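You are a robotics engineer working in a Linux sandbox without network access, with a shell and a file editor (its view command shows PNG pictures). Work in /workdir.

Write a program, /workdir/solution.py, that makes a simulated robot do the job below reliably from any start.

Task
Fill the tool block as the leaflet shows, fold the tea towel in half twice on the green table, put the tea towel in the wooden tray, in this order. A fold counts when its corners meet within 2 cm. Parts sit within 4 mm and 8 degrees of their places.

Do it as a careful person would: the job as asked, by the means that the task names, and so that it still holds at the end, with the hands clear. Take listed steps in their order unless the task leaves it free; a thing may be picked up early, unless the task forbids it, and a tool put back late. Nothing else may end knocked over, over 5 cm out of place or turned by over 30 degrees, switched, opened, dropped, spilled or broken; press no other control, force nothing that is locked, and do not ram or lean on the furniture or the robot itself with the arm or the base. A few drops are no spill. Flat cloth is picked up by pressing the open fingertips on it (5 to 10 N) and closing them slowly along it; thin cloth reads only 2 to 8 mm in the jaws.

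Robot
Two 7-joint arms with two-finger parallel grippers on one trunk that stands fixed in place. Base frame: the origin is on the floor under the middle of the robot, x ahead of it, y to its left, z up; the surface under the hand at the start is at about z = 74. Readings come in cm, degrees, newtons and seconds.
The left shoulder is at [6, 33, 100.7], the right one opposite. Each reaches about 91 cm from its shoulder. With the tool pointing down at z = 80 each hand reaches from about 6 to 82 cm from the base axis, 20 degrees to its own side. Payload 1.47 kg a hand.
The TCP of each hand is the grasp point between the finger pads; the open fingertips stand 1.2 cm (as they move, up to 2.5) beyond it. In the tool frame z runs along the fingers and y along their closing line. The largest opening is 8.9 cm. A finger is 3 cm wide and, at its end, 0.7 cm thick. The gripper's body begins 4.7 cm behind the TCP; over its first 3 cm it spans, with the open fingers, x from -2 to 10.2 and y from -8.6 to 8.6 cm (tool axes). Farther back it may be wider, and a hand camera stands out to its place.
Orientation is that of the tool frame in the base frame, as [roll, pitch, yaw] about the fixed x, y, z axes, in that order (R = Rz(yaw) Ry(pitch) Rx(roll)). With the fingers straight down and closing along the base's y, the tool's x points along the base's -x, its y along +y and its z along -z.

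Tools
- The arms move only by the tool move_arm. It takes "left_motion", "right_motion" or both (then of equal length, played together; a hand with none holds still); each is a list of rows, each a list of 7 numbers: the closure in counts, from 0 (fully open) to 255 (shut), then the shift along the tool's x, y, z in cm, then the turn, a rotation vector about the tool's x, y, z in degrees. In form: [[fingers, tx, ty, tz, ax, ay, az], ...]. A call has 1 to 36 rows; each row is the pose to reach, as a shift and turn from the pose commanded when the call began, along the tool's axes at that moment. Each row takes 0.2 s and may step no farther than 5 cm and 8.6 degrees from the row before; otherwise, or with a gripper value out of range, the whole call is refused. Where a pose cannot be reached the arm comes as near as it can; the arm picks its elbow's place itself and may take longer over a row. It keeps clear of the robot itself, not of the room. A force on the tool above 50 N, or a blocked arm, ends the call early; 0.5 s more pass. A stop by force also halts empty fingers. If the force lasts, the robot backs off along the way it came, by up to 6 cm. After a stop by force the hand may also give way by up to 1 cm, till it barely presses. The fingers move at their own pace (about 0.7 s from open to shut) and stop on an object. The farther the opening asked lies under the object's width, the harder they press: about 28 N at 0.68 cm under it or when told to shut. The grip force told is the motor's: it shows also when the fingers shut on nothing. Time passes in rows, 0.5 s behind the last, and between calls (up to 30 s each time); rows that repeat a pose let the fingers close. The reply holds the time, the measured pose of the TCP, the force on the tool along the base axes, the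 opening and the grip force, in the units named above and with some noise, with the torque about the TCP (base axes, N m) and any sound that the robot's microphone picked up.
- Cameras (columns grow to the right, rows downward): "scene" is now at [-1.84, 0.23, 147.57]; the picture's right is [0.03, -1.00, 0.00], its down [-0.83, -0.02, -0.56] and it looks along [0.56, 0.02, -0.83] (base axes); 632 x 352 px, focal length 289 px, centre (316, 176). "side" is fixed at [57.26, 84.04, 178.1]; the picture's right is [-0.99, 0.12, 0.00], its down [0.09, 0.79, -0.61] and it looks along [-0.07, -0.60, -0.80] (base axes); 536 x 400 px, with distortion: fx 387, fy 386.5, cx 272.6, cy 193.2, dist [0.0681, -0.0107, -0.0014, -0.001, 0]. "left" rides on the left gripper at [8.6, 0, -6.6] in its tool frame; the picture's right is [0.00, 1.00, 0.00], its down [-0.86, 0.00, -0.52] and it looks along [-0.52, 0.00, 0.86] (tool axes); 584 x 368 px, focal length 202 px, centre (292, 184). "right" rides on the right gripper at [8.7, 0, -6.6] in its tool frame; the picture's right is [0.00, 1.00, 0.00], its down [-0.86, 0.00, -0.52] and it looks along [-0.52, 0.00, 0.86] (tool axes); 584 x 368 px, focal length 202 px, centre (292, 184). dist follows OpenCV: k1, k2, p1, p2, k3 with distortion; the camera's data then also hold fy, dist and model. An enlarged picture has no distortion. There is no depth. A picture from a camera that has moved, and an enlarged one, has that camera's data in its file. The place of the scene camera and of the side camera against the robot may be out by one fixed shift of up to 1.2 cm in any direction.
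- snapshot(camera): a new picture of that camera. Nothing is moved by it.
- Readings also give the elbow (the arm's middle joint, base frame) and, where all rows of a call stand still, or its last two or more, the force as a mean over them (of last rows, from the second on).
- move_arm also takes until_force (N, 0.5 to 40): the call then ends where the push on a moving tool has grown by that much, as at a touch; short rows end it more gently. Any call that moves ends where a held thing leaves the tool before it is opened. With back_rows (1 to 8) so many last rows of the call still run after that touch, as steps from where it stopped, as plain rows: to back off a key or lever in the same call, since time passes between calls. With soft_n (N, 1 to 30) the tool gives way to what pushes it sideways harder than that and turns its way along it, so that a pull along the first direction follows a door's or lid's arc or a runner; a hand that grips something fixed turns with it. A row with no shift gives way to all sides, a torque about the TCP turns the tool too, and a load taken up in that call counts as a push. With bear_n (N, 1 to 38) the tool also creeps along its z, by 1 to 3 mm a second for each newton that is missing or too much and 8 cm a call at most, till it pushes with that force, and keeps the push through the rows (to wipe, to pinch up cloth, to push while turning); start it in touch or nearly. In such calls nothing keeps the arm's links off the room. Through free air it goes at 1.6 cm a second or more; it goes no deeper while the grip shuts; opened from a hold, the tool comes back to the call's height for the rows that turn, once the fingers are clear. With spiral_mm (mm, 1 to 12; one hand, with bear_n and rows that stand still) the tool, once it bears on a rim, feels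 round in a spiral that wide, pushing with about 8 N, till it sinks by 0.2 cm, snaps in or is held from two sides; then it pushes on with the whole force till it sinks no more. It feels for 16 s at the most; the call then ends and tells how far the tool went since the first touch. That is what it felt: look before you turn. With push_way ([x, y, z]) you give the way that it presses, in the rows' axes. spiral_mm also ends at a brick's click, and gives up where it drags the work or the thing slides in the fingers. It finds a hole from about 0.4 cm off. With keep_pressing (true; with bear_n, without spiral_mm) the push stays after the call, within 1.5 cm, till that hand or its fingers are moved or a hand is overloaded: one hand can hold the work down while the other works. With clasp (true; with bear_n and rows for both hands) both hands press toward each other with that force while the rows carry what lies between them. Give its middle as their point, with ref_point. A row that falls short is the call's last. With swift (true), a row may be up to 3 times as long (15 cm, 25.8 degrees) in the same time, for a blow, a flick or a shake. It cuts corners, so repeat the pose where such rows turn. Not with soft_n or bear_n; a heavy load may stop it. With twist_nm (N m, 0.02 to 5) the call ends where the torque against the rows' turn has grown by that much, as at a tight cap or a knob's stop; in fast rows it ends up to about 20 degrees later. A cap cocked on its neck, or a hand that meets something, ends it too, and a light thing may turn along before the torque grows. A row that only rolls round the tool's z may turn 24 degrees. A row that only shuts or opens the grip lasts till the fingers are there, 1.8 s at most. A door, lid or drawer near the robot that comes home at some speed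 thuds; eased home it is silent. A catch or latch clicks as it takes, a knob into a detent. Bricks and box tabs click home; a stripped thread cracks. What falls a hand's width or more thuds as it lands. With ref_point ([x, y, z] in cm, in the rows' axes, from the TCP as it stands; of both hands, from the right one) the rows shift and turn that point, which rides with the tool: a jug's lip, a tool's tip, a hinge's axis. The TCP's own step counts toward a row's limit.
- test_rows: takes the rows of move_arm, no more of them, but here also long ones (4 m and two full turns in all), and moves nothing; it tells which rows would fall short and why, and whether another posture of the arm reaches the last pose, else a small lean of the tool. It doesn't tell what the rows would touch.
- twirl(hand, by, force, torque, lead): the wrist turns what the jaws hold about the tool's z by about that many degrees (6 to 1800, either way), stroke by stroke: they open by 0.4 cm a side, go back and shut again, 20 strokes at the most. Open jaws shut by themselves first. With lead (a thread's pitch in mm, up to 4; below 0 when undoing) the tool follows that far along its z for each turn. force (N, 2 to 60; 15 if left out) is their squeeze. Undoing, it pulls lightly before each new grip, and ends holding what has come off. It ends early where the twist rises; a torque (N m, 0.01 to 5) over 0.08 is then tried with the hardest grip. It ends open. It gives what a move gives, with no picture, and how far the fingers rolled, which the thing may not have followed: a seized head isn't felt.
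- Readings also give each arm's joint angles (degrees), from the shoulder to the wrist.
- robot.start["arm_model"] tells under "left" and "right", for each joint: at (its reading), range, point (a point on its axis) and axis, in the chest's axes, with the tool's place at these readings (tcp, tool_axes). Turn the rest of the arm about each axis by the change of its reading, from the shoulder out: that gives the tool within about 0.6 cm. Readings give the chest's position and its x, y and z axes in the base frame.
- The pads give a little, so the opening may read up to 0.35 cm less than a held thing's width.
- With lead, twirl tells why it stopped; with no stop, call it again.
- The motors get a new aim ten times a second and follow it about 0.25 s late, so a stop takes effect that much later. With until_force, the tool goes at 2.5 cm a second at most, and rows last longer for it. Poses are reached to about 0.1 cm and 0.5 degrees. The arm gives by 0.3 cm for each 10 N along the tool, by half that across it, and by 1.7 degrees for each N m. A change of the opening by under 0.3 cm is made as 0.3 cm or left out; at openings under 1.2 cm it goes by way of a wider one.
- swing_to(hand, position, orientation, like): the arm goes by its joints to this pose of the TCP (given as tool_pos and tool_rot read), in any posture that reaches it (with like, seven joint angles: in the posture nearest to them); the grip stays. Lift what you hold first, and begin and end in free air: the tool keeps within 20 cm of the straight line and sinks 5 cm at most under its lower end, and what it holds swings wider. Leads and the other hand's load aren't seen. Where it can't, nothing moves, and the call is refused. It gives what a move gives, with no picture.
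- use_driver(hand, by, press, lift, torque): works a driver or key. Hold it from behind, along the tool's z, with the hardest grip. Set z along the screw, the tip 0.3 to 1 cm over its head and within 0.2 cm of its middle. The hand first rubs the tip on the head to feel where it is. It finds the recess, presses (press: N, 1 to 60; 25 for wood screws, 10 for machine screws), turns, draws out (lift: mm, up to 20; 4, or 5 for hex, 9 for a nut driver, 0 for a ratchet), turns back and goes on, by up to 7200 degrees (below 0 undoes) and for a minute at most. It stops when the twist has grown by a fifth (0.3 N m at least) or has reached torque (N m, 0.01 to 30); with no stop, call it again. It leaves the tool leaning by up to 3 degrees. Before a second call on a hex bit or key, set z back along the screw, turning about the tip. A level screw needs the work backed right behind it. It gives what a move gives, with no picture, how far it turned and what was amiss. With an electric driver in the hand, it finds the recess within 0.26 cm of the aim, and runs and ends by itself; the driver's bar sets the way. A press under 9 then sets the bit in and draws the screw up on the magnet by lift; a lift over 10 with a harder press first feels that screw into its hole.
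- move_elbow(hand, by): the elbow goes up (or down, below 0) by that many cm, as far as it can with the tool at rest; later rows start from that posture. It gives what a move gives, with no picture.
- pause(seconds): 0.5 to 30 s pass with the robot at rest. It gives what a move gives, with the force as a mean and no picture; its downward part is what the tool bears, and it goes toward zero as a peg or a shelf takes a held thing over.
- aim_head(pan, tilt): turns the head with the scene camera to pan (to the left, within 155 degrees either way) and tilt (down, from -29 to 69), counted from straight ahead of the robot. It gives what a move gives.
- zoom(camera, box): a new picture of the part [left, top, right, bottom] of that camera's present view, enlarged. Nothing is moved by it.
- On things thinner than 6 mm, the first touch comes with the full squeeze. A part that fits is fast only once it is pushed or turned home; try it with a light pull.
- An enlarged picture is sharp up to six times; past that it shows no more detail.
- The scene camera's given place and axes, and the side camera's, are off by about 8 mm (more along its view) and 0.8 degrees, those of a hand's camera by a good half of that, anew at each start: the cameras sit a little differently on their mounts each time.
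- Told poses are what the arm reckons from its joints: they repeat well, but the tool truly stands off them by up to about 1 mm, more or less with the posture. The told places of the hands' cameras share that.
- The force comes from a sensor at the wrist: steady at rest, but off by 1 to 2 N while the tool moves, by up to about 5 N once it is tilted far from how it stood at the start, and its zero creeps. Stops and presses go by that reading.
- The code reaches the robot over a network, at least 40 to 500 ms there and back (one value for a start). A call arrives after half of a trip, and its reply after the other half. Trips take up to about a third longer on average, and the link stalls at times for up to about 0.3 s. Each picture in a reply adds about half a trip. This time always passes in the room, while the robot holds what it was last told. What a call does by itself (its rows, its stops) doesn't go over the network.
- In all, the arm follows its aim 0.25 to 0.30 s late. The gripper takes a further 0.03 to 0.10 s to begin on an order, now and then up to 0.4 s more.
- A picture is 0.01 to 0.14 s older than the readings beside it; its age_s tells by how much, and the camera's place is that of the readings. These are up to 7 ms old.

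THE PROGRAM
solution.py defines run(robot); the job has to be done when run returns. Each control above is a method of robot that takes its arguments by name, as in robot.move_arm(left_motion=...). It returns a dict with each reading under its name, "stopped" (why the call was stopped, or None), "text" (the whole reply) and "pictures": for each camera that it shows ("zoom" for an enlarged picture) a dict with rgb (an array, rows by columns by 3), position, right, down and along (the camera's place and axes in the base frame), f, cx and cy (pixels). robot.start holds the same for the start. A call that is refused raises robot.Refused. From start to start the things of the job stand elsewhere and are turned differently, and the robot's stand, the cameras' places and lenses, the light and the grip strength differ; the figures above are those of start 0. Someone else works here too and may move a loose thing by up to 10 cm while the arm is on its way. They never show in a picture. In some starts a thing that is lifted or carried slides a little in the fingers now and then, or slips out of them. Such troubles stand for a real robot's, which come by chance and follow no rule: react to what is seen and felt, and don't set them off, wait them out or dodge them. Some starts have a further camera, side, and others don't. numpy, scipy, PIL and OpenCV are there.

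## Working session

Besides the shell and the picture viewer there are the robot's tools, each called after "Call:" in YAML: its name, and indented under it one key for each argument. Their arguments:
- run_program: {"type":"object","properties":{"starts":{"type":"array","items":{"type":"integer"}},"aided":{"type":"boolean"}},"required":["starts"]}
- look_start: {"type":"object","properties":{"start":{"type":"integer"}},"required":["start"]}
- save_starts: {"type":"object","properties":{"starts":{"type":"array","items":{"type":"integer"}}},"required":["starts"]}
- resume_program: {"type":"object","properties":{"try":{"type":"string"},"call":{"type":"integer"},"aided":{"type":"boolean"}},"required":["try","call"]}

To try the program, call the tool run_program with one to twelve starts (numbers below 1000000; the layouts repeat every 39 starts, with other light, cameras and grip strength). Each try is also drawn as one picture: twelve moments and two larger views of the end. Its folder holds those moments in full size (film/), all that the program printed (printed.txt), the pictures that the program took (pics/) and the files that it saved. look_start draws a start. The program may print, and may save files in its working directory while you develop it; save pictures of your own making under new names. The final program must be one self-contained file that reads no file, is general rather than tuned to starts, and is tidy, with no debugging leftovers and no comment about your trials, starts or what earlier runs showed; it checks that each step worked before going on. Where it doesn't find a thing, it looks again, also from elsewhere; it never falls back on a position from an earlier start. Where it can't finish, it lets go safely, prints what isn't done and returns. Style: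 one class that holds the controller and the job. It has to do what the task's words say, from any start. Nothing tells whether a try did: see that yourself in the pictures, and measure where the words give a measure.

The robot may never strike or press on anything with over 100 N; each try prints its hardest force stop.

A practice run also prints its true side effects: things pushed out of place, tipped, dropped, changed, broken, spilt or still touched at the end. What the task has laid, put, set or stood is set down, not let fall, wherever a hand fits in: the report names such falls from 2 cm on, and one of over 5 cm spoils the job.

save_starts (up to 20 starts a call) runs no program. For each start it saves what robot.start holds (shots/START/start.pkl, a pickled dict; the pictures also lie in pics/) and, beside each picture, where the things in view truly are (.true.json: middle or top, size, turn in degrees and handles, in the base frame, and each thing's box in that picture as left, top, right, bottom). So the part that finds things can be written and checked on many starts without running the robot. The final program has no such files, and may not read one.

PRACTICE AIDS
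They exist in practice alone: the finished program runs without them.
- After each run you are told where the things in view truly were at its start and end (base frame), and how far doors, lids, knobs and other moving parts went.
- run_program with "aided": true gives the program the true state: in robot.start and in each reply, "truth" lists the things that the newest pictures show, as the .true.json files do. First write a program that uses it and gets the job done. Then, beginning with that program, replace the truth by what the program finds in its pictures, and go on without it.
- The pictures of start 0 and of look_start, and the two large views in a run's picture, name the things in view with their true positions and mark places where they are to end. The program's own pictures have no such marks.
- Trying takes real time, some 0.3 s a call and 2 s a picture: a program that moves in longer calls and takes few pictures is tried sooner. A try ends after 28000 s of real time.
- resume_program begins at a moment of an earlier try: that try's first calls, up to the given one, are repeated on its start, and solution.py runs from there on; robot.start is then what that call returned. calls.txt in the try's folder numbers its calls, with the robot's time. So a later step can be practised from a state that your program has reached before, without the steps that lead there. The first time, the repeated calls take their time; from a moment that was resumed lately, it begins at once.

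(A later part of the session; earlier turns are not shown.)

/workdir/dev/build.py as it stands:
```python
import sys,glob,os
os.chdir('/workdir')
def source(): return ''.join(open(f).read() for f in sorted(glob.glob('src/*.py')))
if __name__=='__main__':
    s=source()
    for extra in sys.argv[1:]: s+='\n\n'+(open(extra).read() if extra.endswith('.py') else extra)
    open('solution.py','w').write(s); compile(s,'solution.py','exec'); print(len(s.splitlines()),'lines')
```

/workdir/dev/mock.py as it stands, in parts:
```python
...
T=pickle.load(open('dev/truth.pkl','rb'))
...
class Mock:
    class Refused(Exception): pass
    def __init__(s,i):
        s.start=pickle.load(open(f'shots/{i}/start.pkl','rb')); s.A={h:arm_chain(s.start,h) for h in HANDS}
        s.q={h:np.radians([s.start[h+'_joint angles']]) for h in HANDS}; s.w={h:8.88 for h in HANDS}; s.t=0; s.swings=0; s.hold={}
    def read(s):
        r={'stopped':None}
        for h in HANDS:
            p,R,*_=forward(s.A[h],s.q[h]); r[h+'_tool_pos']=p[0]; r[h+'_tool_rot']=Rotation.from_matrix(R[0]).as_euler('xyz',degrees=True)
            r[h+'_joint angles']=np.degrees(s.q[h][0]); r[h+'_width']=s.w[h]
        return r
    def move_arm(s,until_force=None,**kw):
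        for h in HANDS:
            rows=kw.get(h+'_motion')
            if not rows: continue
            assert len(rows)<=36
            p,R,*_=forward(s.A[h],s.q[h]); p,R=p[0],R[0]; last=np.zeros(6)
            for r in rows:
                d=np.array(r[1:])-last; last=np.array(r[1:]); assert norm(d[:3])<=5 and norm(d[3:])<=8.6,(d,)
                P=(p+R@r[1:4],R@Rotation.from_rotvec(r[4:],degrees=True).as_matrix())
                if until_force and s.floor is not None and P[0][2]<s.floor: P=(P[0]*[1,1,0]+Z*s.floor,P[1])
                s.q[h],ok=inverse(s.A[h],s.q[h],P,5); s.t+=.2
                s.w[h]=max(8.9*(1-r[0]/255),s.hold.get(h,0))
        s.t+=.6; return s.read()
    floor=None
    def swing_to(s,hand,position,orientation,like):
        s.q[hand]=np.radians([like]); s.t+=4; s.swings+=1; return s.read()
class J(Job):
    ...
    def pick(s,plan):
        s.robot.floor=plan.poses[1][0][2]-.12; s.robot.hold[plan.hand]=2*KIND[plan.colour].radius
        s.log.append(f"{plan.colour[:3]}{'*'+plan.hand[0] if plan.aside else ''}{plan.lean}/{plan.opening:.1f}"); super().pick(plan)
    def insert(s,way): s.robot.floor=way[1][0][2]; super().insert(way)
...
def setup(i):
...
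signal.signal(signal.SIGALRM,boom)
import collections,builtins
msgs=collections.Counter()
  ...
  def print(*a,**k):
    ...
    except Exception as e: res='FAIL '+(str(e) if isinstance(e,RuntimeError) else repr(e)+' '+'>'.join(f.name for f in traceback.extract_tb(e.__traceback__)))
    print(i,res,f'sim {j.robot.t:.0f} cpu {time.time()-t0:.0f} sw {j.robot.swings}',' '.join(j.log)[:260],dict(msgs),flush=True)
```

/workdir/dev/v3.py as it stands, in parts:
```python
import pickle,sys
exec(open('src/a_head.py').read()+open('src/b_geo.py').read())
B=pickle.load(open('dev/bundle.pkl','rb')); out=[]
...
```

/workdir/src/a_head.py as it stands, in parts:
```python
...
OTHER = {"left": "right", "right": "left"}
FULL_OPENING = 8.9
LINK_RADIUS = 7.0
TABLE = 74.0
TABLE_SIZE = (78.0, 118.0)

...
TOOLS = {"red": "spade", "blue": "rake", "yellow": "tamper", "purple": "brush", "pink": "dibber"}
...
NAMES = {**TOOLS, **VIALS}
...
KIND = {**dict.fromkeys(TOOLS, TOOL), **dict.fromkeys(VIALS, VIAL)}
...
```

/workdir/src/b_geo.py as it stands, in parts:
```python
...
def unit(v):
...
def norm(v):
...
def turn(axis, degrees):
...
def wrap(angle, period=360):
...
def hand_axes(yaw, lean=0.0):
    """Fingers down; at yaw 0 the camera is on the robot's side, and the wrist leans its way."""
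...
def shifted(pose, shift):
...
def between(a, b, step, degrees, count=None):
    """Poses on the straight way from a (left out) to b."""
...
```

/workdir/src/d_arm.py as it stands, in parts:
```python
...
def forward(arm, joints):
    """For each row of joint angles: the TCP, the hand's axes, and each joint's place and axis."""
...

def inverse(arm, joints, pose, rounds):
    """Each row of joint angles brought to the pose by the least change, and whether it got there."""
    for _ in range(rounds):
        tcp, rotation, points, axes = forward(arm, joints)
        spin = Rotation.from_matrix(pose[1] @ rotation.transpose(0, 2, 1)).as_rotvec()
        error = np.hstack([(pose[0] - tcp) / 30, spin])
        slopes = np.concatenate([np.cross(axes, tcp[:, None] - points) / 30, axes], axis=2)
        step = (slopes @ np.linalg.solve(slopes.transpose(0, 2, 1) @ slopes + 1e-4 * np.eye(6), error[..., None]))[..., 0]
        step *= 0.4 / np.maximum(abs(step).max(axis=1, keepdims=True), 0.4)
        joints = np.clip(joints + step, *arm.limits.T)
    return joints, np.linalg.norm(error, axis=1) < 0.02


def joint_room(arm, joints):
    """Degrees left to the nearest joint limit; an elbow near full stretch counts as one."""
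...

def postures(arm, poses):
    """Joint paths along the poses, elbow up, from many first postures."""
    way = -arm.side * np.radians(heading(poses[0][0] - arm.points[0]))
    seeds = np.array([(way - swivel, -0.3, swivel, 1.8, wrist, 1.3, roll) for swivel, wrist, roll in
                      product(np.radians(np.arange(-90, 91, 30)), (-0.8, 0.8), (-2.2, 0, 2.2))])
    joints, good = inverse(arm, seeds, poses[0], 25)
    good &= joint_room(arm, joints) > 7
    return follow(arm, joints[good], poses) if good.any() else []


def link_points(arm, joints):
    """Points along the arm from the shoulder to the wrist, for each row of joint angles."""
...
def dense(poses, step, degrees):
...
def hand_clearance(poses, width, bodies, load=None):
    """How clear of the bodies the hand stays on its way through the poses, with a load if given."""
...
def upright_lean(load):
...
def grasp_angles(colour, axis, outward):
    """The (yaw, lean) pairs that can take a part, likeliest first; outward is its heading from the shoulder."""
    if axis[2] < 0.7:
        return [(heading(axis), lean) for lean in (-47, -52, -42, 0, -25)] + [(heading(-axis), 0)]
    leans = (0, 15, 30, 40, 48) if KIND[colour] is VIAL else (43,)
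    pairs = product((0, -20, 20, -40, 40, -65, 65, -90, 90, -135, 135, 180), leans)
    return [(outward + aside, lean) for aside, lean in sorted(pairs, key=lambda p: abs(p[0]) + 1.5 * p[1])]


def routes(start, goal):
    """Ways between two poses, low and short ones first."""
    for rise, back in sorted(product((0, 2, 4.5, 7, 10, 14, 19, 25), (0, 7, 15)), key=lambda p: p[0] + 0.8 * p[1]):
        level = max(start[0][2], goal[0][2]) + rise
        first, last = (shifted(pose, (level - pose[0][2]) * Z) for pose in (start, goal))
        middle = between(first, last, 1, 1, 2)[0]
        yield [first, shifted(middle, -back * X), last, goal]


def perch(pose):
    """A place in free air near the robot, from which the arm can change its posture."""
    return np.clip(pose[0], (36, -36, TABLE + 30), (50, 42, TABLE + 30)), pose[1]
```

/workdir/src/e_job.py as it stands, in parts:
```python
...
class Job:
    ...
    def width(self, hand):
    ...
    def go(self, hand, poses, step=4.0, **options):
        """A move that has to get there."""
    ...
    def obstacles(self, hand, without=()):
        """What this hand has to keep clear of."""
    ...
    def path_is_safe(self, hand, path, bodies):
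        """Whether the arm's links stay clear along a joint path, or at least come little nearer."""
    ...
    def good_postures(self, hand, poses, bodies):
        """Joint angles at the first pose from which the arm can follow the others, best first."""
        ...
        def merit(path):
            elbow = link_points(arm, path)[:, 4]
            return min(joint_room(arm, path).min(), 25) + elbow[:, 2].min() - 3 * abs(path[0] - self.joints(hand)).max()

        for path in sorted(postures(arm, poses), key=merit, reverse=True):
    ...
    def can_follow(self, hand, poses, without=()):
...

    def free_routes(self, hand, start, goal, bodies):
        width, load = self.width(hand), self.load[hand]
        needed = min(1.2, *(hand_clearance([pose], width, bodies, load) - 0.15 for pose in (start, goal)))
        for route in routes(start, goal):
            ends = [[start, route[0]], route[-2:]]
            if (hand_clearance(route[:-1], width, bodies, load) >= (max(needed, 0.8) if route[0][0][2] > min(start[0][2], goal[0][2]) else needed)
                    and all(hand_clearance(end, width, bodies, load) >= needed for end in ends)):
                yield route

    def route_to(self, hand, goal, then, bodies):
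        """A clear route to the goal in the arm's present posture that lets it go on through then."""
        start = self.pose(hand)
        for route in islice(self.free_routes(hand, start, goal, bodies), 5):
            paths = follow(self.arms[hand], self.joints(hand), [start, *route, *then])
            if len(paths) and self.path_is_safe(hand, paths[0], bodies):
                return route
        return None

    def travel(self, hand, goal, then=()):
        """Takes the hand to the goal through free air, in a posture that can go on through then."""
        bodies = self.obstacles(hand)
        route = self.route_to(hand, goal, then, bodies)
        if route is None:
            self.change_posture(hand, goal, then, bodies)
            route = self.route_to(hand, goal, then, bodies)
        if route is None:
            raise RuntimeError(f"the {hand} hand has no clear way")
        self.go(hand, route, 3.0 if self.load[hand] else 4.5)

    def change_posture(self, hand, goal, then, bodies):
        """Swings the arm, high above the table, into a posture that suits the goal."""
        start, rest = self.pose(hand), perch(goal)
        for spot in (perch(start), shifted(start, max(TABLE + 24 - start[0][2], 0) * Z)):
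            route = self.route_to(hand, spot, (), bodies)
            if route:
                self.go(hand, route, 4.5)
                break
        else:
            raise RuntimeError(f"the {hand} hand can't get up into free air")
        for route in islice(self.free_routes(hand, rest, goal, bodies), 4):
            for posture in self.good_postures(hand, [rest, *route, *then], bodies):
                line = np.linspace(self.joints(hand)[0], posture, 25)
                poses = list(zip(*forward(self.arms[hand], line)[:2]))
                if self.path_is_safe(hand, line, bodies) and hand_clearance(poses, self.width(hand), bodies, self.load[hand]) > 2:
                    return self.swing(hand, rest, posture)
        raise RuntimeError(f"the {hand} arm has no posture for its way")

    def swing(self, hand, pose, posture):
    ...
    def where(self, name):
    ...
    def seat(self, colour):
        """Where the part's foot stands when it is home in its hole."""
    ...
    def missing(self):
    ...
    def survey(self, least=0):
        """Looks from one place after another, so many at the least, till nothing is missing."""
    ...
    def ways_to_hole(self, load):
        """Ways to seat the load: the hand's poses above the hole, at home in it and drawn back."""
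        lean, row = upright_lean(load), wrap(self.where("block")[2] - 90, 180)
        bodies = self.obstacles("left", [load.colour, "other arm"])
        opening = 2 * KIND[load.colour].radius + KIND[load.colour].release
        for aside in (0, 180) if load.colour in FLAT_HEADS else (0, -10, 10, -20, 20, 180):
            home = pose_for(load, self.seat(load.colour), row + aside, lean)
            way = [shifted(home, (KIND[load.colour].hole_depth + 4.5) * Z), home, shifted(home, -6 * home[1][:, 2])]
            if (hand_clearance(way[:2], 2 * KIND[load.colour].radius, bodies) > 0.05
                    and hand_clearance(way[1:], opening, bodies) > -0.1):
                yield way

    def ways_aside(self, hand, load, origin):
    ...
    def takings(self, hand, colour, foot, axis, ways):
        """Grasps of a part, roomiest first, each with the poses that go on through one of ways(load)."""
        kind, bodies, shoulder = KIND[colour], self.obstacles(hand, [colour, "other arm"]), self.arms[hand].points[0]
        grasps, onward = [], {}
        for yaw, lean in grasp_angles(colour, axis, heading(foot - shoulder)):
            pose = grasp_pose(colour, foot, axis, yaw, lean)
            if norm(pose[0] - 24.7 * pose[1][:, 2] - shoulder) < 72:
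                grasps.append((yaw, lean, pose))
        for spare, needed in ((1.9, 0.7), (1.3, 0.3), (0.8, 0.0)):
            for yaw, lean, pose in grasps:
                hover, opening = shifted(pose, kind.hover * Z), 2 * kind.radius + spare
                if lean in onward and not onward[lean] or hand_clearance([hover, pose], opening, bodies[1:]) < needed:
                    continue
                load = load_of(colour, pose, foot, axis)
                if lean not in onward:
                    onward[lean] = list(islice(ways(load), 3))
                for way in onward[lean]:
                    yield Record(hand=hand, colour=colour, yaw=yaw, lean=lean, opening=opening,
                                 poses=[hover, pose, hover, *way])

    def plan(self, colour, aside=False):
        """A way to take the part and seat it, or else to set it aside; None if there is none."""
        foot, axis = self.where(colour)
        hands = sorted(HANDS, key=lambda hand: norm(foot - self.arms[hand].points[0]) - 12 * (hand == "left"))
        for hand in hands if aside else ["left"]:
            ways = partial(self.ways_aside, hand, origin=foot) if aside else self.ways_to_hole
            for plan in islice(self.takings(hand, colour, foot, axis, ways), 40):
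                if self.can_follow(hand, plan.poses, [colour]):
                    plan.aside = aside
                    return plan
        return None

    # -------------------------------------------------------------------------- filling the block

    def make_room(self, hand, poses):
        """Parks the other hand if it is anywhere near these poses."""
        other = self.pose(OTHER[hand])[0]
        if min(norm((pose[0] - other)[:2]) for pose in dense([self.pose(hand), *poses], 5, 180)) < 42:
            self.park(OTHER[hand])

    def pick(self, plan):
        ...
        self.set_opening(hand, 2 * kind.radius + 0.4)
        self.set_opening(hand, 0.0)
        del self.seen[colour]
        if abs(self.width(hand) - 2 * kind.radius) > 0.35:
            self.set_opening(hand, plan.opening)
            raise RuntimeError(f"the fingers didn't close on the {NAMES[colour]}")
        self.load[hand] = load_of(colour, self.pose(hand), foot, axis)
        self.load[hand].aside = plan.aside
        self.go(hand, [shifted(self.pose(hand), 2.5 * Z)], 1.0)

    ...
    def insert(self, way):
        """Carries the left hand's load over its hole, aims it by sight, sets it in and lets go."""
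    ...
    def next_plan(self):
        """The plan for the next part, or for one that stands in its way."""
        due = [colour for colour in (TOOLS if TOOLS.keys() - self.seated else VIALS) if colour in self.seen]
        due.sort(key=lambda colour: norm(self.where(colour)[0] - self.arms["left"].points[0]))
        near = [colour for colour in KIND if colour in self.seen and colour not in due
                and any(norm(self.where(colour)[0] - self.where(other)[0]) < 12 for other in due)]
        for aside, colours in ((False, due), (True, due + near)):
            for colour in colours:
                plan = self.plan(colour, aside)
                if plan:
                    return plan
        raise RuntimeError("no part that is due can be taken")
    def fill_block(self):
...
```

```bash
cd /workdir && python - <<'E'
p='src/d_arm.py'; s=open(p).read()
a=s.index('def inverse'); b=s.index('def postures')
s=s[:a]+'''def jacobian(tcp, points, axes):
    """How each joint moves the hand: shift (in units of 30 cm) and turn."""
    return np.concatenate([np.cross(axes, tcp[:, None] - points) / 30, axes], axis=2)


def inverse(arm, joints, pose, rounds):
    """Each row of joint angles brought to the pose by the least change, and whether it got there."""
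    free = np.ones_like(joints)
    for _ in range(rounds):
        tcp, rotation, points, axes = forward(arm, joints)
        spin = Rotation.from_matrix(pose[1] @ rotation.transpose(0, 2, 1)).as_rotvec()
        error = np.hstack([(pose[0] - tcp) / 30, spin])
        slopes = jacobian(tcp, points, axes) * free[..., None]
        step = slopes @ np.linalg.solve(slopes.transpose(0, 2, 1) @ slopes + 1e-4 * np.eye(6), error[..., None])
        wanted = joints + step[..., 0] * 0.4 / np.maximum(abs(step).max(axis=1), 0.4)
        joints = np.clip(wanted, *arm.limits.T)
        free *= joints == wanted
    return joints, np.linalg.norm(error, axis=1) < 0.01


def ease(arm, path):
    """How well a joint path keeps off the joints' limits, stretched poses and a low elbow."""
    tcp, _, points, axes = forward(arm, path)
    room = np.degrees(np.minimum(path - arm.limits[:, 0], arm.limits[:, 1] - path).min())
    weakest = np.linalg.svd(jacobian(tcp, points, axes), compute_uv=False).min()
    return min(room, 25) / 2 + 150 * min(weakest, 0.3) + (points[:, 3, 2] - points[:, 0, 2]).min()


def follow(arm, joints, poses):
    """The joint paths along the poses, from those rows of joint angles that can follow them."""
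    paths = joints[:, None]
    for pose in dense(poses, 3, 6)[1:]:
        joints, good = inverse(arm, paths[:, -1], pose, 4)
        good &= abs(joints - paths[:, -1]).max(axis=1) < 0.45
        good &= joints[:, 3] > np.minimum(STRETCHED, paths[:, -1, 3] - 0.01)
        paths = np.concatenate([paths, joints[:, None]], axis=1)[good]
        if not len(paths):
            break
    return paths


'''+s[b:]
s=s.replace('''    good &= joint_room(arm, joints) > 7
''','''    good &= joints[:, 3] > STRETCHED
''')
open(p,'w').write(s)
p='src/a_head.py'; s=open(p).read()
s=s.replace('LINK_RADIUS = 7.0\n','LINK_RADIUS = 7.0\nSTRETCHED = np.radians(36)\n')
open(p,'w').write(s)
p='src/e_job.py'; s=open(p).read()
s=s.replace('''            elbow = link_points(arm, path)[:, 4]
            return min(joint_room(arm, path).min(), 25) + elbow[:, 2].min() - 3 * abs(path[0] - self.joints(hand)).max()
''','''            return ease(arm, path) - 2 * abs(path[0] - self.joints(hand)).max()
''')
a=s.index('    def route_to'); b=s.index('    def change_posture')
s=s[:a]+'''    def route_to(self, hand, goal, then, bodies):
        """A clear route to the goal that lets the arm go on through then, and the ease of it all."""
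        start = self.pose(hand)
        for route in islice(self.free_routes(hand, start, goal, bodies), 6):
            for path in follow(self.arms[hand], self.joints(hand), [start, *route]):
                for onward in follow(self.arms[hand], path[-1:], [goal, *then]):
                    if self.path_is_safe(hand, np.vstack([path, onward]), bodies):
                        return route, ease(self.arms[hand], onward)
        return None, -np.inf

    def travel(self, hand, goal, then=()):
        """Takes the hand to the goal through free air, in a posture that can go on through then."""
        bodies = self.obstacles(hand)
        route, merit = self.route_to(hand, goal, then, bodies)
        if route and merit < 45 and not self.load[hand]:
            best = max((ease(self.arms[hand], path) for path in postures(self.arms[hand], [goal, *then])), default=0)
            wanting = merit < best - 15
        else:
            wanting = route is None
        if wanting:
            self.change_posture(hand, goal, then, bodies)
            route = self.route_to(hand, goal, then, bodies)[0]
        if route is None:
            raise RuntimeError(f"the {hand} hand has no clear way")
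        self.go(hand, route, 3.0 if self.load[hand] else 4.5)

'''+s[b:]
s=s.replace('''            route = self.route_to(hand, spot, (), bodies)
''','''            route = self.route_to(hand, spot, (), bodies)[0]
''').replace('''        else:
            raise RuntimeError(f"the {hand} hand can't get up into free air")
''','''        else:
            return
''').replace('''                    return self.swing(hand, rest, posture)
        raise RuntimeError(f"the {hand} arm has no posture for its way")
''','''                    self.swing(hand, rest, posture)
                    return
''').replace('into a posture that suits the goal."""','into a posture that suits the goal, if it can."""')
s=s.replace('''        due.sort(key=lambda colour: norm(self.where(colour)[0] - self.arms["left"].points[0]))
''','''        due.sort(key=lambda colour: norm(self.where(colour)[0] - self.seat("yellow")))
''')
open(p,'w').write(s)
p='dev/mock.py'; s=open(p).read()
s=s.replace("s.q[h],ok=inverse(s.A[h],s.q[h],P,5); s.t+=.2","s.q[h],ok=inverse(s.A[h],s.q[h],P,5); s.t+=.2; s.low=min(s.low,ease(s.A[h],s.q[h]))").replace("    floor=None","    floor=None; low=99").replace("sw {j.robot.swings}'","sw {j.robot.swings} ease {j.robot.low:.0f}'")
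open(p,'w').write(s)
E
export OMP_NUM_THREADS=1 OPENBLAS_NUM_THREADS=1; (python dev/mock.py 0 1 2 6 & python dev/mock.py 3 4 5 7; wait) 2>&1 | cut -c1-400
```

```text
3 FAIL the block isn't filled sim 238 cpu 15 sw 2 ease 45 pin-25/2.8 red-47/3.4 yel-47/3.4 pur-47/3.4 blu-47/3.4 whi0/4.9 gre0/4.9 ora0/4.9 ora0/4.9 ora0/4.9 ora0/4.9 ora0/4.9 ora0/4.9 ora0/4.9 ora0/4.9 ora0/4.9 ora0/4.9 ora0/4.9 ora0/4.9 ora0/4.9 ora0/4.9 ora0/4.9 ora0/4.9 ora0/4.9 ora0/4.9 ora0/4.9 ora0/4.9 ora0/4. {'the left hand has no clear way.': 21}
0 FAIL the block isn't filled sim 240 cpu 19 sw 2 ease 50 pin-25/2.8 yel-47/3.4 red-47/3.4 pur-47/3.4 blu-47/3.4 bro0/4.9 gre0/4.9 bla15/4.9 bla15/4.9 bla15/4.9 bla15/4.9 bla15/4.9 bla15/4.9 bla15/4.9 bla15/4.9 bla15/4.9 bla15/4.9 bla15/4.9 bla15/4.9 bla15/4.9 bla15/4.9 bla15/4.9 bla15/4.9 bla15/4.9 bla15/4.9 bla15/4 {'the left hand has no clear way.': 21}
4 FAIL the block isn't filled sim 212 cpu 15 sw 1 ease 48 pin-42/3.4 red-47/2.3 yel-47/3.4 pur-47/3.4 blu-47/3.4 whi0/4.9 gre0/4.9 gre0/4.9 gre0/4.9 gre0/4.9 gre0/4.9 gre0/4.9 gre0/4.9 gre0/4.9 gre0/4.9 gre0/4.9 gre0/4.9 gre0/4.9 gre0/4.9 gre0/4.9 gre0/4.9 gre0/4.9 gre0/4.9 gre0/4.9 gre0/4.9 gre0/4.9 gre0/4.9 {'the left hand has no clear way.': 21}
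1 FAIL the block isn't filled sim 187 cpu 21 sw 1 ease 46 yel-47/2.3 pin-47/3.4 red-47/3.4 pur-47/2.8 blu-47/3.4 whi15/4.9 whi15/4.9 whi15/4.9 whi15/4.9 whi15/4.9 whi15/4.9 whi15/4.9 whi15/4.9 whi15/4.9 whi15/4.9 whi15/4.9 whi15/4.9 whi15/4.9 whi15/4.9 whi15/4.9 whi15/4.9 whi15/4.9 whi15/4.9 whi15/4.9 whi15/4.9 whi15 {'the left hand has no clear way.': 21}
5 FAIL the block isn't filled sim 281 cpu 16 sw 1 ease 46 pin-47/3.4 yel-47/3.4 red-47/3.4 pur-47/2.8 blu-47/3.4 whi0/4.9 bro15/4.9 gre0/4.9 ora15/4.9 bla30/4.9 bla30/4.9 bla30/4.9 bla30/4.9 bla30/4.9 bla30/4.9 bla30/4.9 bla30/4.9 bla30/4.9 bla30/4.9 bla30/4.9 bla30/4.9 bla30/4.9 bla30/4.9 bla30/4.9 bla30/4.9 bla30/4 {'the left hand has no clear way.': 21}
7 ok sim 310 cpu 4 sw 1 ease 51 pin-47/3.4 yel-47/3.4 red-47/3.4 pur-47/3.4 blu-47/3.4 whi0/4.9 gre0/4.9 ora0/4.9 bro0/4.9 bla0/4.9 {}
2 FAIL the block isn't filled sim 188 cpu 13 sw 0 ease 50 pin-42/3.4 yel-47/3.4 red-47/2.8 pur-47/3.4 blu-47/3.4 ora0/4.9 ora0/4.9 ora0/4.9 ora0/4.9 ora0/4.9 ora0/4.9 ora0/4.9 ora0/4.9 ora0/4.9 ora0/4.9 ora0/4.9 ora0/4.9 ora0/4.9 ora0/4.9 ora0/4.9 ora0/4.9 ora0/4.9 ora0/4.9 ora0/4.9 ora0/4.9 ora0/4.9 {'the left hand has no clear way.': 21}
6 FAIL the block isn't filled sim 234 cpu 12 sw 1 ease 54 pin-47/2.8 yel-47/2.3 red-47/2.3 pur-25/3.4 blu-47/3.4 bla0/4.9 whi0/4.9 bro0/4.9 bro0/4.9 bro0/4.9 bro0/4.9 bro0/4.9 bro0/4.9 bro0/4.9 bro0/4.9 bro0/4.9 bro0/4.9 bro0/4.9 bro0/4.9 bro0/4.9 bro0/4.9 bro0/4.9 bro0/4.9 bro0/4.9 bro0/4.9 bro0/4.9 bro0/4.9 bro0/4. {'the left hand has no clear way.': 21}
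```

```bash
cd /workdir && python - <<'E'
p='src/d_arm.py'; s=open(p).read()
s=s.replace('(-47, -52, -42, 0, -25)','(-47, -52, -42, -35, 0, -20)')
open(p,'w').write(s)
p='src/e_job.py'; s=open(p).read()
a=s.index('    def free_routes'); b=s.index('    def route_to')
s=s[:a]+'''    def free_routes(self, hand, start, goal, bodies):
        """Routes that keep the hand well clear, except on the way straight up and straight down."""
        def room(*poses):
            return hand_clearance(poses, self.width(hand), bodies, self.load[hand])

        leaving, arriving = (min(0.3, room(pose) - 0.15) for pose in (start, goal))
        if norm(start[0] - goal[0]) < 2.5 and room(start, goal) > min(leaving, arriving):
            yield [goal]
        for route in routes(start, goal):
            if room(*route[:-1]) > 1.2 and room(start, route[0]) > leaving and room(*route[-2:]) > arriving:
                yield route

'''+s[b:]
s=s.replace('''        for aside in (0, 180) if''','''        if not -25 < lean < 60:
            return
        for aside in (0, 180) if''')
open(p,'w').write(s)
E
export OMP_NUM_THREADS=1 OPENBLAS_NUM_THREADS=1; cat > dev/t2.py <<'E'
import sys; sys.path.insert(0,'dev')
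from mock import *
for i in map(int,sys.argv[1:]):
    j=setup(i); tr=j.travel
    def travel(h,g,then=()):
        try: tr(h,g,then)
        except RuntimeError:
            B=j.obstacles(h); s=j.pose(h); A=j.arms[h]
            print(i,h,s[0],g[0],np.degrees(j.joints(h)),j.load[h] is not None,[round(hand_clearance([p],j.width(h),B,j.load[h]),2) for p in(s,g)],j.pose(OTHER[h])[0])
            for spot in (g,perch(s),shifted(s,(98-s[0][2])*Z)):
                rs=list(j.free_routes(h,s,spot,B)); print(len(rs),[len(follow(A,j.joints(h),[s,*r])) for r in rs[:5]],[j.path_is_safe(h,p,B) for r in rs[:5] for p in follow(A,j.joints(h),[s,*r])])
            rs=list(j.free_routes(h,perch(g),g,B)); print('from perch',len(rs),[len(postures(A,[perch(g),*r])) for r in rs[:4]],[len(postures(A,[perch(g),*r,*then])) for r in rs[:4]],[len(list(j.good_postures(h,[perch(g),*r,*then],B))) for r in rs[:4]])
            raise KeyError
    j.travel=travel
    try: j.survey(4); j.fill_block(); print(i,'ok')
    except KeyError: pass
E
timeout 200 python dev/t2.py 0 1 2 3 4
```

```text
0 left [ 50.   24.3 104. ] [67.1 -8.8 85.3] [[  96.6  -27.4  -70.9  110.2  -26.1   80.4 -148.4]] False [3.0, 3.0] [ 34. -36. 104.]
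24 [0, 0, 0, 0, 0] []
25 [1, 1, 1, 1, 1] [True, True, True, True, True]
24 [1, 1, 1, 1, 1] [True, True, True, True, True]
from perch 24 [0, 0, 0, 0] [0, 0, 0, 0] [0, 0, 0, 0]
1 left [ 50.  42. 104.] [69.5  5.7 85.3] [[  60.1  -72.7  -58.4  145.1  -79.4   56.4 -141.9]] False [3.0, np.float64(2.13)] [ 34. -36. 104.]
24 [0, 0, 0, 0, 0] []
25 [1, 1, 1, 1, 1] [True, True, True, True, True]
24 [1, 1, 1, 1, 1] [True, True, True, True, True]
from perch 24 [0, 0, 0, 0] [0, 0, 0, 0] [0, 0, 0, 0]
2 left [ 50.   15.7 104. ] [69.5  1.7 85.3] [[ 169.7   26.9 -143.7  141.2  -23.1   28.8 -122. ]] False [3.0, 3.0] [ 34. -36. 104.]
24 [0, 0, 0, 0, 0] []
25 [1, 1, 1, 1, 1] [True, True, True, True, True]
24 [1, 1, 1, 1, 1] [True, True, True, True, True]
from perch 24 [0, 0, 0, 0] [0, 0, 0, 0] [0, 0, 0, 0]
3 left [ 50.   29.4 104. ] [67.8 -1.5 85.3] [[  96.6  -40.3  -69.2  110.4  -37.3   87.1 -145.7]] False [3.0, 3.0] [ 34. -36. 104.]
24 [0, 0, 0, 0, 0] []
25 [1, 1, 1, 1, 1] [True, True, True, True, True]
24 [1, 1, 1, 1, 1] [True, True, True, True, True]
from perch 24 [0, 0, 0, 0] [0, 0, 0, 0] [0, 0, 0, 0]
4 left [ 50.  42. 104.] [67.9  1.4 85.3] [[  85.8  -46.2  -69.9  108.1  -42.7   91.2 -160.4]] False [3.0, np.float64(2.83)] [ 34. -36. 104.]
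24 [0, 0, 0, 0, 0] []
25 [1, 1, 1, 1, 1] [True, True, True, True, True]
24 [1, 1, 1, 1, 1] [True, True, True, True, True]
from perch 24 [0, 0, 0, 0] [0, 0, 0, 0] [0, 0, 0, 0]
```

```bash
cd /workdir && python - <<'E'
p='src/d_arm.py'; s=open(p).read()
a=s.index('def routes'); b=s.index('def perch')
s=s[:a]+'''def free_routes(start, goal, width, bodies, load=None):
    """Ways between two poses, low and short ones first.

    They keep the hand well clear of the bodies, except on its way straight up and straight down.
    """
    def room(*poses):
        return hand_clearance(poses, width, bodies, load)

    leaving, arriving = (min(0.3, room(pose) - 0.15) for pose in (start, goal))
    if norm(start[0] - goal[0]) < 2.5 and room(start, goal) > min(leaving, arriving):
        yield [goal]
    lowest = min(start[0][2], goal[0][2])
    for rise, back in sorted(product((0, 2, 4, 6.5, 9, 12, 16, 20, 25), (0, 7, 15)), key=lambda p: p[0] + 0.8 * p[1]):
        first, last = (shifted(pose, max(lowest + rise - pose[0][2], 0) * Z) for pose in (start, goal))
        middle = shifted(between(first, last, 1, 1, 2)[0], -back * X)
        if room(first, middle, last) > 1.2 and room(start, first) > leaving and room(last, goal) > arriving:
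            yield [first, middle, last, goal]


'''+s[b:]
open(p,'w').write(s)
p='src/e_job.py'; s=open(p).read()
a=s.index('    def free_routes'); b=s.index('    def route_to')
s=s[:a]+s[b:]
s=s.replace('self.free_routes(hand, start, goal, bodies)','free_routes(start, goal, self.width(hand), bodies, self.load[hand])').replace('self.free_routes(hand, rest, goal, bodies)','free_routes(rest, goal, self.width(hand), bodies, self.load[hand])')
s=s.replace('''opening=opening,
                                 poses=[hover, pose, hover, *way])''','''opening=opening, load=load,
                                 poses=[hover, pose, shifted(pose, LIFT * Z)], way=way)''')
a=s.index('            ways = partial(self.ways_aside'); b=s.index('    # -------------------------------------------------------------------------- filling')
s=s[:a]+'''            bodies = self.obstacles(hand, [colour, "other arm"])
            ways = partial(self.ways_aside, hand, origin=foot) if aside else self.ways_to_hole
            for plan in islice(self.takings(hand, colour, foot, axis, ways), 40):
                if not self.can_follow(hand, plan.poses + plan.way, [colour]):
                    continue
                for route in islice(free_routes(plan.poses[-1], plan.way[0], 2 * KIND[colour].radius, bodies, plan.load), 2):
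                    if self.can_follow(hand, plan.poses + route + plan.way, [colour]):
                        plan.poses, plan.aside = plan.poses + route + plan.way, aside
                        return plan
        return None

'''+s[b:]
s=s.replace('shifted(self.pose(hand), 2.5 * Z)','shifted(self.pose(hand), LIFT * Z)')
open(p,'w').write(s)
p='src/a_head.py'; s=open(p).read()
s=s.replace('LINK_RADIUS = 7.0\n','LIFT = 2.5\nLINK_RADIUS = 7.0\n')
open(p,'w').write(s)
p='dev/mock.py'; s=open(p).read()
s=s.replace("' '.join(j.log)[:260]","' '.join(k for k,_ in itertools.groupby(j.log))[:200]").replace('import collections,','import itertools,collections,').replace("{plan.lean}/{plan.opening:.1f}","{plan.lean if plan.lean not in(0,-47) else ''}{'!' if plan.opening-2*KIND[plan.colour].radius<1 else ''}")
open(p,'w').write(s)
E
export OMP_NUM_THREADS=1 OPENBLAS_NUM_THREADS=1; (python dev/mock.py $(seq 0 2 38) & python dev/mock.py $(seq 1 2 38); wait) 2>&1 | sort -n | cut -c1-330
```

```text
0 ok sim 347 cpu 8 sw 5 ease 31 pin-35 yel red pur blu bro gre bla15 whi*l40 whi ora*l40 ora {}
1 ok sim 295 cpu 8 sw 2 ease 33 yel! pin red pur blu whi15 bro15 ora gre30 bla30 {}
2 ok sim 389 cpu 13 sw 6 ease 28 pin-42 yel red pur blu ora whi15 gre*l30 gre bro*l30 bro15 bla*r30 bla {}
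3 ok sim 340 cpu 10 sw 2 ease 38 pin! red yel pur blu whi gre ora15 bla*l40 bla bro*r15 bro {}
4 ok sim 310 cpu 7 sw 2 ease 38 pin-42 red! yel pur blu whi gre bro ora bla*l15 bla {}
5 ok sim 291 cpu 7 sw 2 ease 44 pin yel red pur blu whi bro15 gre ora15 bla40 {}
6 ok sim 301 cpu 13 sw 3 ease 32 pin yel! red! pur blu bla whi bro ora15 gre40 {}
7 ok sim 289 cpu 9 sw 1 ease 50 pin yel red pur blu whi gre ora bro bla {}
8 ok sim 300 cpu 10 sw 3 ease 28 pin yel red pur blu gre bla bro ora whi30 {}
9 FAIL the block isn't filled sim 106 cpu 10 sw 1 ease 47 pin-42 yel red pur {'the left hand has no clear way.': 21}
10 ok sim 327 cpu 7 sw 3 ease 41 yel! pin-42 red pur blu bro gre ora30 whi40 bla*r15 bla {}
11 ok sim 357 cpu 9 sw 4 ease 30 pin yel red pur blu bro gre whi*l15 whi bla*l40 bla ora*r ora {}
12 ok sim 300 cpu 16 sw 4 ease 49 pin yel red pur blu whi bro gre15 ora15 bla30 {}
13 ok sim 310 cpu 9 sw 4 ease 28 pin yel red pur blu bro ora whi15 bla40 gre15 {}
14 ok sim 300 cpu 11 sw 4 ease 43 pin yel red pur blu bro whi15 gre bla30 ora30 {}
15 ok sim 295 cpu 12 sw 2 ease 27 pin-42 yel red pur blu whi ora15 bla gre bro30 {}
16 ok sim 321 cpu 7 sw 3 ease 23 pin yel red pur blu bla30 whi ora30 bro40 gre*r15 gre {}
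17 ok sim 322 cpu 11 sw 2 ease 35 yel pin! red blu pur bro whi15 gre bla15 ora*l30 ora {}
18 ok sim 299 cpu 7 sw 3 ease 46 pin yel red pur blu whi gre bla bro ora30 {}
19 ok sim 308 cpu 9 sw 3 ease 41 pin-35 yel! red pur blu gre bro whi15 bla ora15 {}
20 ok sim 377 cpu 9 sw 4 ease 18 pin yel red pur blu bro whi*l15 whi bla*l30 bla ora*l48 ora gre*r gre {}
21 ok sim 293 cpu 9 sw 3 ease 43 pin yel red pur blu gre15 ora bro bla15 whi15 {}
22 ok sim 298 cpu 7 sw 3 ease 24 pin yel red-42 pur blu whi ora bro gre40 bla30 {}
23 ok sim 300 cpu 7 sw 3 ease 45 pin-42 yel red pur blu gre ora bro30 whi bla30 {}
24 ok sim 288 cpu 6 sw 2 ease 25 yel pin red pur blu bro gre15 whi15 bla48! ora40 {}
25 ok sim 336 cpu 14 sw 2 ease 29 pin! yel red pur blu bro whi ora*l15 ora bla*l15 bla gre*l30 gre {'viewpoint: the right hand has no clear way.': 2}
26 ok sim 290 cpu 6 sw 3 ease 30 pin yel red pur blu gre whi ora bro30 bla30 {}
27 ok sim 300 cpu 13 sw 2 ease 45 yel pin-42 red pur blu bro ora bla whi15 gre30 {}
28 ok sim 300 cpu 8 sw 2 ease 41 pin yel red pur blu-52 gre bro whi bla15 ora {}
29 ok sim 302 cpu 7 sw 3 ease 35 pin-35 yel red pur blu whi ora gre15 bro40 bla15 {}
30 FAIL the block isn't filled sim 73 cpu 10 sw 0 ease 48 pin! yel red {'the left hand has no clear way.': 21}
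31 ok sim 295 cpu 9 sw 3 ease 50 pin yel red pur blu gre bro15 ora whi30 bla15 {}
32 ok sim 346 cpu 8 sw 3 ease 37 pin yel red pur blu gre whi15 bro15 ora*r30 ora bla*r15 bla {}
33 ok sim 296 cpu 6 sw 1 ease 51 pin yel! red pur blu whi bla ora bro gre {}
34 ok sim 395 cpu 31 sw 4 ease 27 pin! yel red pur blu bro bla*l bla gre*l15 gre ora*l40 ora*l ora whi*r15 whi15 {}
35 ok sim 304 cpu 6 sw 4 ease 29 pin yel red pur blu ora bro whi15 gre30 bla40 {}
36 ok sim 304 cpu 8 sw 3 ease 26 pin-42 yel! red pur blu bro ora bla whi15 gre30 {}
37 ok sim 293 cpu 6 sw 3 ease 39 pin yel red pur blu whi gre bla ora15 bro {}
38 ok sim 300 cpu 6 sw 2 ease 46 pin-35! yel red pur blu bro gre bla15 whi ora15 {}
```

```bash
cd /workdir && export OMP_NUM_THREADS=1 OPENBLAS_NUM_THREADS=1; sed -i 's/j.free_routes(h,s,spot,B)/free_routes(s,spot,j.width(h),B,j.load[h])/; s/j.free_routes(h,perch(g),g,B)/free_routes(perch(g),g,j.width(h),B,j.load[h])/' dev/t2.py; timeout 200 python dev/t2.py 9 30 25
```

```text
9 left [54.2 43.1 86.8] [35.8 33.1 82. ] [[  49.9   12.3  -65.7  154.   -19.3  -23.8 -154. ]] False [3.0, 3.0] [ 56. -18. 100.]
27 [0, 0, 0, 0, 0] []
27 [0, 0, 0, 0, 0] []
27 [0, 0, 0, 0, 0] []
from perch 27 [28, 28, 28, 28] [28, 28, 28, 28] [28, 28, 28, 28]
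30 left [57.  48.1 86.8] [40.6 40.1 82. ] [[ 100.7  -19.6 -123.5  130.3 -121.     8.8  -74.4]] False [3.0, 3.0] [ 56. -18. 100.]
27 [0, 0, 0, 0, 0] []
27 [0, 0, 0, 0, 0] []
27 [0, 0, 0, 0, 0] []
from perch 27 [39, 39, 41, 38] [35, 35, 37, 35] [35, 35, 37, 35]
25 right [ 31.2 -48.1 108.7] [ 38. -28. 106.] [[-71.  -41.7  26.1 128.2  17.   90.3 129.2]] False [np.float64(-0.64), 3.0] [ 42.  32. 102.]
0 [] []
0 [] []
0 [] []
from perch 28 [42, 42, 42, 42] [42, 42, 42, 42] [29, 29, 29, 29]
```

```bash
cd /workdir && python - <<'E'
p='src/d_arm.py'; s=open(p).read()
a=s.index('    lowest = min(start'); b=s.index('def perch')
s=s[:a]+'''    lowest, inward = min(start[0][2], goal[0][2]), unit((35 - start[0][0], -start[0][1], 0))
    choices = product((0, 2, 4, 6.5, 9, 12, 16, 20, 25), ((0, 0), (7, 0), (15, 0), (0, 6)))
    for rise, (back, away) in sorted(choices, key=lambda c: c[0] + 0.8 * c[1][0] + 3 * c[1][1]):
        first, last = (shifted(pose, max(lowest + rise - pose[0][2], 0) * Z) for pose in (start, goal))
        first = shifted(first, away * inward)
        middle = shifted(between(first, last, 1, 1, 2)[0], -back * X)
        if room(first, middle, last) > 1.2 and room(start, first) > leaving and room(last, goal) > arriving:
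            yield [first, middle, last, goal]


'''+s[b:]
s=s.replace('''        joints, good = inverse(arm, paths[:, -1], pose, 4)
        good &= abs(joints - paths[:, -1]).max(axis=1) < 0.45
''','''        joints, good = inverse(arm, paths[:, -1], pose, 5)
        good &= abs(joints - paths[:, -1]).max(axis=1) < 0.9
''')
open(p,'w').write(s)
p='src/e_job.py'; s=open(p).read()
s=s.replace('''                    and hand_clearance(way[1:], opening, bodies) > -0.1):
                yield way
''','''                    and hand_clearance(way[1:], opening, bodies) > -0.1):
                yield way + [(way[-1][0] - 4 * X + 3 * Z, hand_axes(row + aside, min(lean, 10)))]
''').replace('above the hole, at home in it and drawn back."""','above the hole, at home, drawn back and off."""')
open(p,'w').write(s)
E
cat > dev/dbg.py <<'E'
# ---- development wrapper: logs to log.txt, compares with the truth in aided runs
import time, traceback, pickle, builtins
np.set_printoptions(precision=2, suppress=True, linewidth=220)
LOG = open('log.txt', 'w')
def log(*a):
    builtins.print(*a, file=LOG, flush=True)
def print(*a):
    log('!!', *a)
LEN = dict(red=15.2, blue=14.2, yellow=14.2, purple=14.8, pink=15.0)
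TNAME = {c: ('little ' + n if c in TOOLS else n) for c, n in NAMES.items()}
class Spy:
    def __init__(s, robot):
        s.r, s.start, s.Refused, s.n, s.T, s.t, s.npic, s.recs = robot, robot.start, robot.Refused, 0, {}, 0, 0, []
        s.take(robot.start)
    def take(s, r):
        for t in r.get('truth') or []:
            k = t['name'] + ('_top' if 'top' in t else '')
            o = s.T.get(k)
            if o and 'centre' in t and norm(np.subtract(t['centre'], o['centre'])) > 1.5 and k not in s.busy:
                log(f'   [{s.n}] truth moved', k, o['centre'], '->', t['centre'], t.get('yaw'), t.get('tilt'))
            s.T[k] = t
    busy = ()
    def __getattr__(s, name):
        def call(**kw):
            s.n += 1
            r = getattr(s.r, name)(**kw)
            s.t = r.get('time_s', s.t); s.take(r)
            if r.get('pictures'): s.npic += 1
            if r.get('stopped') and not ('until_force' in kw and 'touch' in r['stopped'].lower()): log(f'   [{s.n}] stopped:', r['stopped'][:160])
            i = r['text'].lower().find('sound')
            if i >= 0: log(f'   [{s.n}]', r['text'][i:i + 100].replace('\n', ' '))
            return r
        return call
class Dev(Job):
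    def say(s, *a): log(f'[{s.robot.n} p{s.robot.npic} t{s.robot.t:.0f}]', *a)
    def tr(s, colour): return s.robot.T.get(TNAME[colour])
    def err(s, colour, foot, axis):
        t = s.tr(colour)
        if not t: return ''
        return f"err {foot + axis * LEN.get(colour, 6) / 2 - t['centre']} yaw {t['yaw']} tilt {t['tilt']}"
    def picture(s, hand, raw=None):
        raw = raw or s.robot.snapshot(camera=hand)['pictures'][hand]
        s.robot.recs.append(dict(n=s.robot.n, hand=hand, raw={**raw, 'rgb': cv2.imencode('.png', raw['rgb'])[1]}, reading={k: v for k, v in s.reading.items() if k not in ('pictures', 'text', 'truth', 'arm_model')},
                                 truth=dict(s.robot.T), mount=s.mount[hand], load=pickle.dumps(s.load), seen=pickle.dumps(s.seen), seated=set(s.seated)))
        return super().picture(hand, raw)
    def look_round(s):
        super().look_round()
        s.say('mounts', s.mount['left'], s.mount['right'], 'missing', s.missing())
        for c in KIND:
            if c in s.seen and s.tr(c) and norm((s.where(c)[0] + s.where(c)[1] * LEN.get(c, 6) / 2 - s.tr(c)['centre'])) > 0.6: s.say('survey', c, s.err(c, *s.where(c)))
    def pick(s, plan):
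        s.robot.busy = ()
        s.say('pick', plan.colour, plan.hand, 'aside' * plan.aside, f'yaw {plan.yaw:.0f} lean {plan.lean} open {plan.opening:.1f}')
        super().pick(plan)
        s.robot.busy = (TNAME[plan.colour],)
    def note_parts(s, pic, expected=None, **k):
        r = super().note_parts(pic, expected, **k)
        if expected in r: s.say(' hover', s.err(expected, *s.where(expected)))
        return r
    def measure_load(s, pic, hand):
        L = s.load[hand]; f, a = L.foot, upright_lean(L)
        super().measure_load(pic, hand)
        p, R = s.pose(hand)
        s.say(' load', L.foot - f, f'{upright_lean(L) - a:.1f}', s.err(L.colour, p + R @ L.foot, R @ L.axis))
    def note_block(s, pic, hand):
        r = super().note_block(pic, hand); t = s.robot.T.get('tool block')
        if s.load[hand]: s.say(' block', r, s.where('block') - [*t['centre'][:2], t['yaw'], 0] if t else s.where('block'))
        return r
    def let_go(s, hand, opening):
        L = s.load[hand]; p, R = s.pose(hand)
        if L: s.say(' let go at', p + R @ L.foot - (s.seat(L.colour) if not L.aside else 0))
        super().let_go(hand, opening)
    def is_seated(s, pic, colour):
        r = super().is_seated(pic, colour); t = s.robot.T.get('tool block')
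        s.say(' seated', r, s.err(colour, s.seat(colour), Z), f"dyaw {wrap(s.tr(colour)['yaw'] - t['yaw'], 180):.0f}" if t and colour in TOOLS else '')
        return r
    def swing(s, hand, pose, posture):
        super().swing(hand, pose, posture); s.say(' swing', hand, np.degrees(s.joints(hand)[0] - posture).round())
def run(robot):
    job = Dev(Spy(robot)); t0 = time.time()
    try:
        MAIN(job)
    except Exception:
        log(traceback.format_exc())
    job.say('END', f'real {time.time() - t0:.0f}', 'cpu', round(time.process_time()))
    pickle.dump(job.robot.recs, open('recs.pkl', 'wb'))
def MAIN(job): job.run()
E
export OMP_NUM_THREADS=1 OPENBLAS_NUM_THREADS=1; (python dev/mock.py 9 30 34& python dev/mock.py 25 0 20; wait) 2>&1 | sort -n | cut -c1-330; python dev/build.py dev/dbg.py
```

```text
0 ok sim 347 cpu 9 sw 5 ease 31 pin-35 yel red pur blu bro gre bla15 whi*l40 whi ora*l40 ora {}
9 ok sim 287 cpu 7 sw 2 ease 20 pin-42 yel red pur blu gre bla bro15 ora whi40 {}
20 ok sim 371 cpu 11 sw 3 ease 18 pin yel red pur blu bro whi*l15 whi bla*l30 bla ora*l48 ora gre*r gre {}
25 ok sim 346 cpu 10 sw 2 ease 29 pin! yel red pur blu bro whi ora*l15 ora bla*l15 bla gre*l30 gre {}
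30 ok sim 296 cpu 8 sw 3 ease 30 pin! yel red pur blu bro gre whi ora15 bla {}
34 ok sim 395 cpu 40 sw 4 ease 27 pin! yel red pur blu bro bla*l bla gre*l15 gre ora*l40 ora*l ora whi*r15 whi15 {}
1482 lines
```

Call:
run_program:
  starts: [0,1]
  aided: true

```text
start 0: the program ran to its end; ended at 726 s after 363 calls; force stops 0; side effects: none; picture: runs/010_start0/film.png
truly, at the start (base frame, cm): tool block middle [59.5, 33.7, 76.0], turned 89.0 degrees; little spade middle [41.1, 30.8, 74.7], turned -174.0 degrees; little rake middle [29.5, 25.2, 74.7], turned -180.0 degrees; little tamper middle [45.3, 33.1, 74.7], turned -180.0 degrees; little brush middle [35.3, 31.6, 74.7], turned 179.0 degrees; little dibber middle [50.7, 32.6, 74.7], turned 167.0 degrees; gravel vial middle [66.4, 6.8, 77.0], turned 146.0 degrees; sand vial middle [83.0, -2.7, 77.0], turned 166.0 degrees; charcoal vial middle [67.6, -9.2, 77.0], turned -148.0 degrees; chalk vial middle [84.6, 5.7, 77.0], turned 20.0 degrees; bark vial middle [64.5, 16.8, 77.0], turned -86.0 degrees; tea towel middle [42.8, -4.6, 74.1], its own corners [[28.8, -25.6, 74.1], [56.9, -24.7, 74.1], [56.2, 15.5, 74.1], [28.1, 14.7, 74.1]], 100% lying open; green table top [66.5, 0.0, 74.0], turned 90.0 degrees; wooden tray top [58.4, -40.9, 74.5], turned 70.0 degrees; wooden tray middle [58.4, -40.9, 75.4], turned -110.0 degrees
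truly, at the end (base frame, cm): tool block middle [58.7, 34.0, 76.0], turned 85.0 degrees; little spade middle [55.3, 24.9, 82.4], turned 86.0 degrees; little rake middle [55.7, 29.6, 81.9], turned 85.0 degrees; little tamper middle [56.0, 34.2, 81.9], turned 85.0 degrees; little brush middle [56.5, 38.9, 82.2], turned 85.0 degrees; little dibber middle [56.8, 43.6, 82.3], turned 84.0 degrees; gravel vial middle [59.7, 24.5, 79.4], turned 161.0 degrees; sand vial middle [60.1, 29.2, 79.4], turned -175.0 degrees; charcoal vial middle [60.4, 33.9, 79.4], turned 61.0 degrees; chalk vial middle [60.9, 38.6, 79.4], turned 45.0 degrees; bark vial middle [61.3, 43.2, 79.4], turned -76.0 degrees; tea towel middle [42.8, -4.6, 74.1], its own corners [[28.8, -25.6, 74.1], [56.9, -24.7, 74.1], [56.2, 15.5, 74.1], [28.1, 14.7, 74.1]], 100% lying open; green table top [66.5, 0.0, 74.0], turned 90.0 degrees; wooden tray top [58.4, -40.9, 74.5], turned 70.0 degrees; tool block leaflet middle [85.3, 33.7, 87.3], turned -76.0 degrees; wooden tray middle [58.4, -40.9, 75.4], turned -110.0 degrees

start 1: the program ran to its end; ended at 561 s after 289 calls; force stops 0; side effects: tb charcoal is still touched; picture: runs/010_start1/film.png
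truly, at the start (base frame, cm): tool block middle [61.5, 37.5, 76.0], turned -90.0 degrees; little spade middle [40.7, 29.3, 74.7], turned 171.0 degrees; little rake middle [31.8, 28.1, 74.7], turned 173.0 degrees; little tamper middle [45.3, 33.1, 74.7], turned -180.0 degrees; little brush middle [36.1, 31.4, 74.7], turned -180.0 degrees; little dibber middle [50.0, 26.7, 74.7], turned 167.0 degrees; gravel vial middle [78.3, -8.0, 77.0], turned -59.0 degrees; sand vial middle [63.2, -1.7, 77.0], turned -170.0 degrees; charcoal vial middle [73.3, -16.1, 77.0], turned 92.0 degrees; chalk vial middle [69.7, 6.3, 77.0], turned 8.0 degrees; bark vial middle [69.9, -1.0, 77.0], turned 100.0 degrees; tea towel middle [43.7, -1.8, 74.1], its own corners [[27.3, -21.0, 74.1], [55.3, -23.5, 74.1], [59.4, 16.6, 74.1], [31.4, 19.1, 74.1]], 100% lying open; green table top [66.5, 0.0, 74.0], turned 90.0 degrees; wooden tray top [46.1, -38.9, 74.5], turned 99.0 degrees; wooden tray middle [46.1, -38.9, 75.4], turned -81.0 degrees; tool block leaflet middle [78.3, 31.2, 87.3], turned -90.0 degrees
truly, at the end (base frame, cm): tool block middle [62.3, 35.0, 76.0], turned -100.0 degrees; little spade middle [66.6, 43.7, 82.4], turned 56.0 degrees; little rake middle [65.7, 39.1, 81.9], turned 80.0 degrees; little tamper middle [64.8, 34.5, 81.9], turned 57.0 degrees; little brush middle [63.9, 29.8, 82.2], turned 80.0 degrees; little dibber middle [66.4, 13.4, 74.7], turned -8.0 degrees; gravel vial middle [62.3, 44.5, 79.4], turned -38.0 degrees; sand vial middle [61.4, 39.9, 79.4], turned -146.0 degrees; charcoal vial middle [60.8, 35.2, 81.9], turned 118.0 degrees; chalk vial middle [59.7, 30.6, 79.4], turned -72.0 degrees; bark vial middle [58.8, 26.0, 79.4], turned 118.0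 degrees; tea towel middle [43.7, -1.8, 74.1], its own corners [[27.3, -21.0, 74.1], [55.3, -23.5, 74.1], [59.4, 16.6, 74.1], [31.4, 19.1, 74.1]], 100% lying open; green table top [66.5, 0.0, 74.0], turned 90.0 degrees; wooden tray top [46.1, -38.9, 74.5], turned 99.0 degrees; tool block leaflet middle [78.4, 31.2, 87.3], turned -91.0 degrees; wooden tray middle [46.1, -38.9, 75.4], turned -81.0 degrees
```

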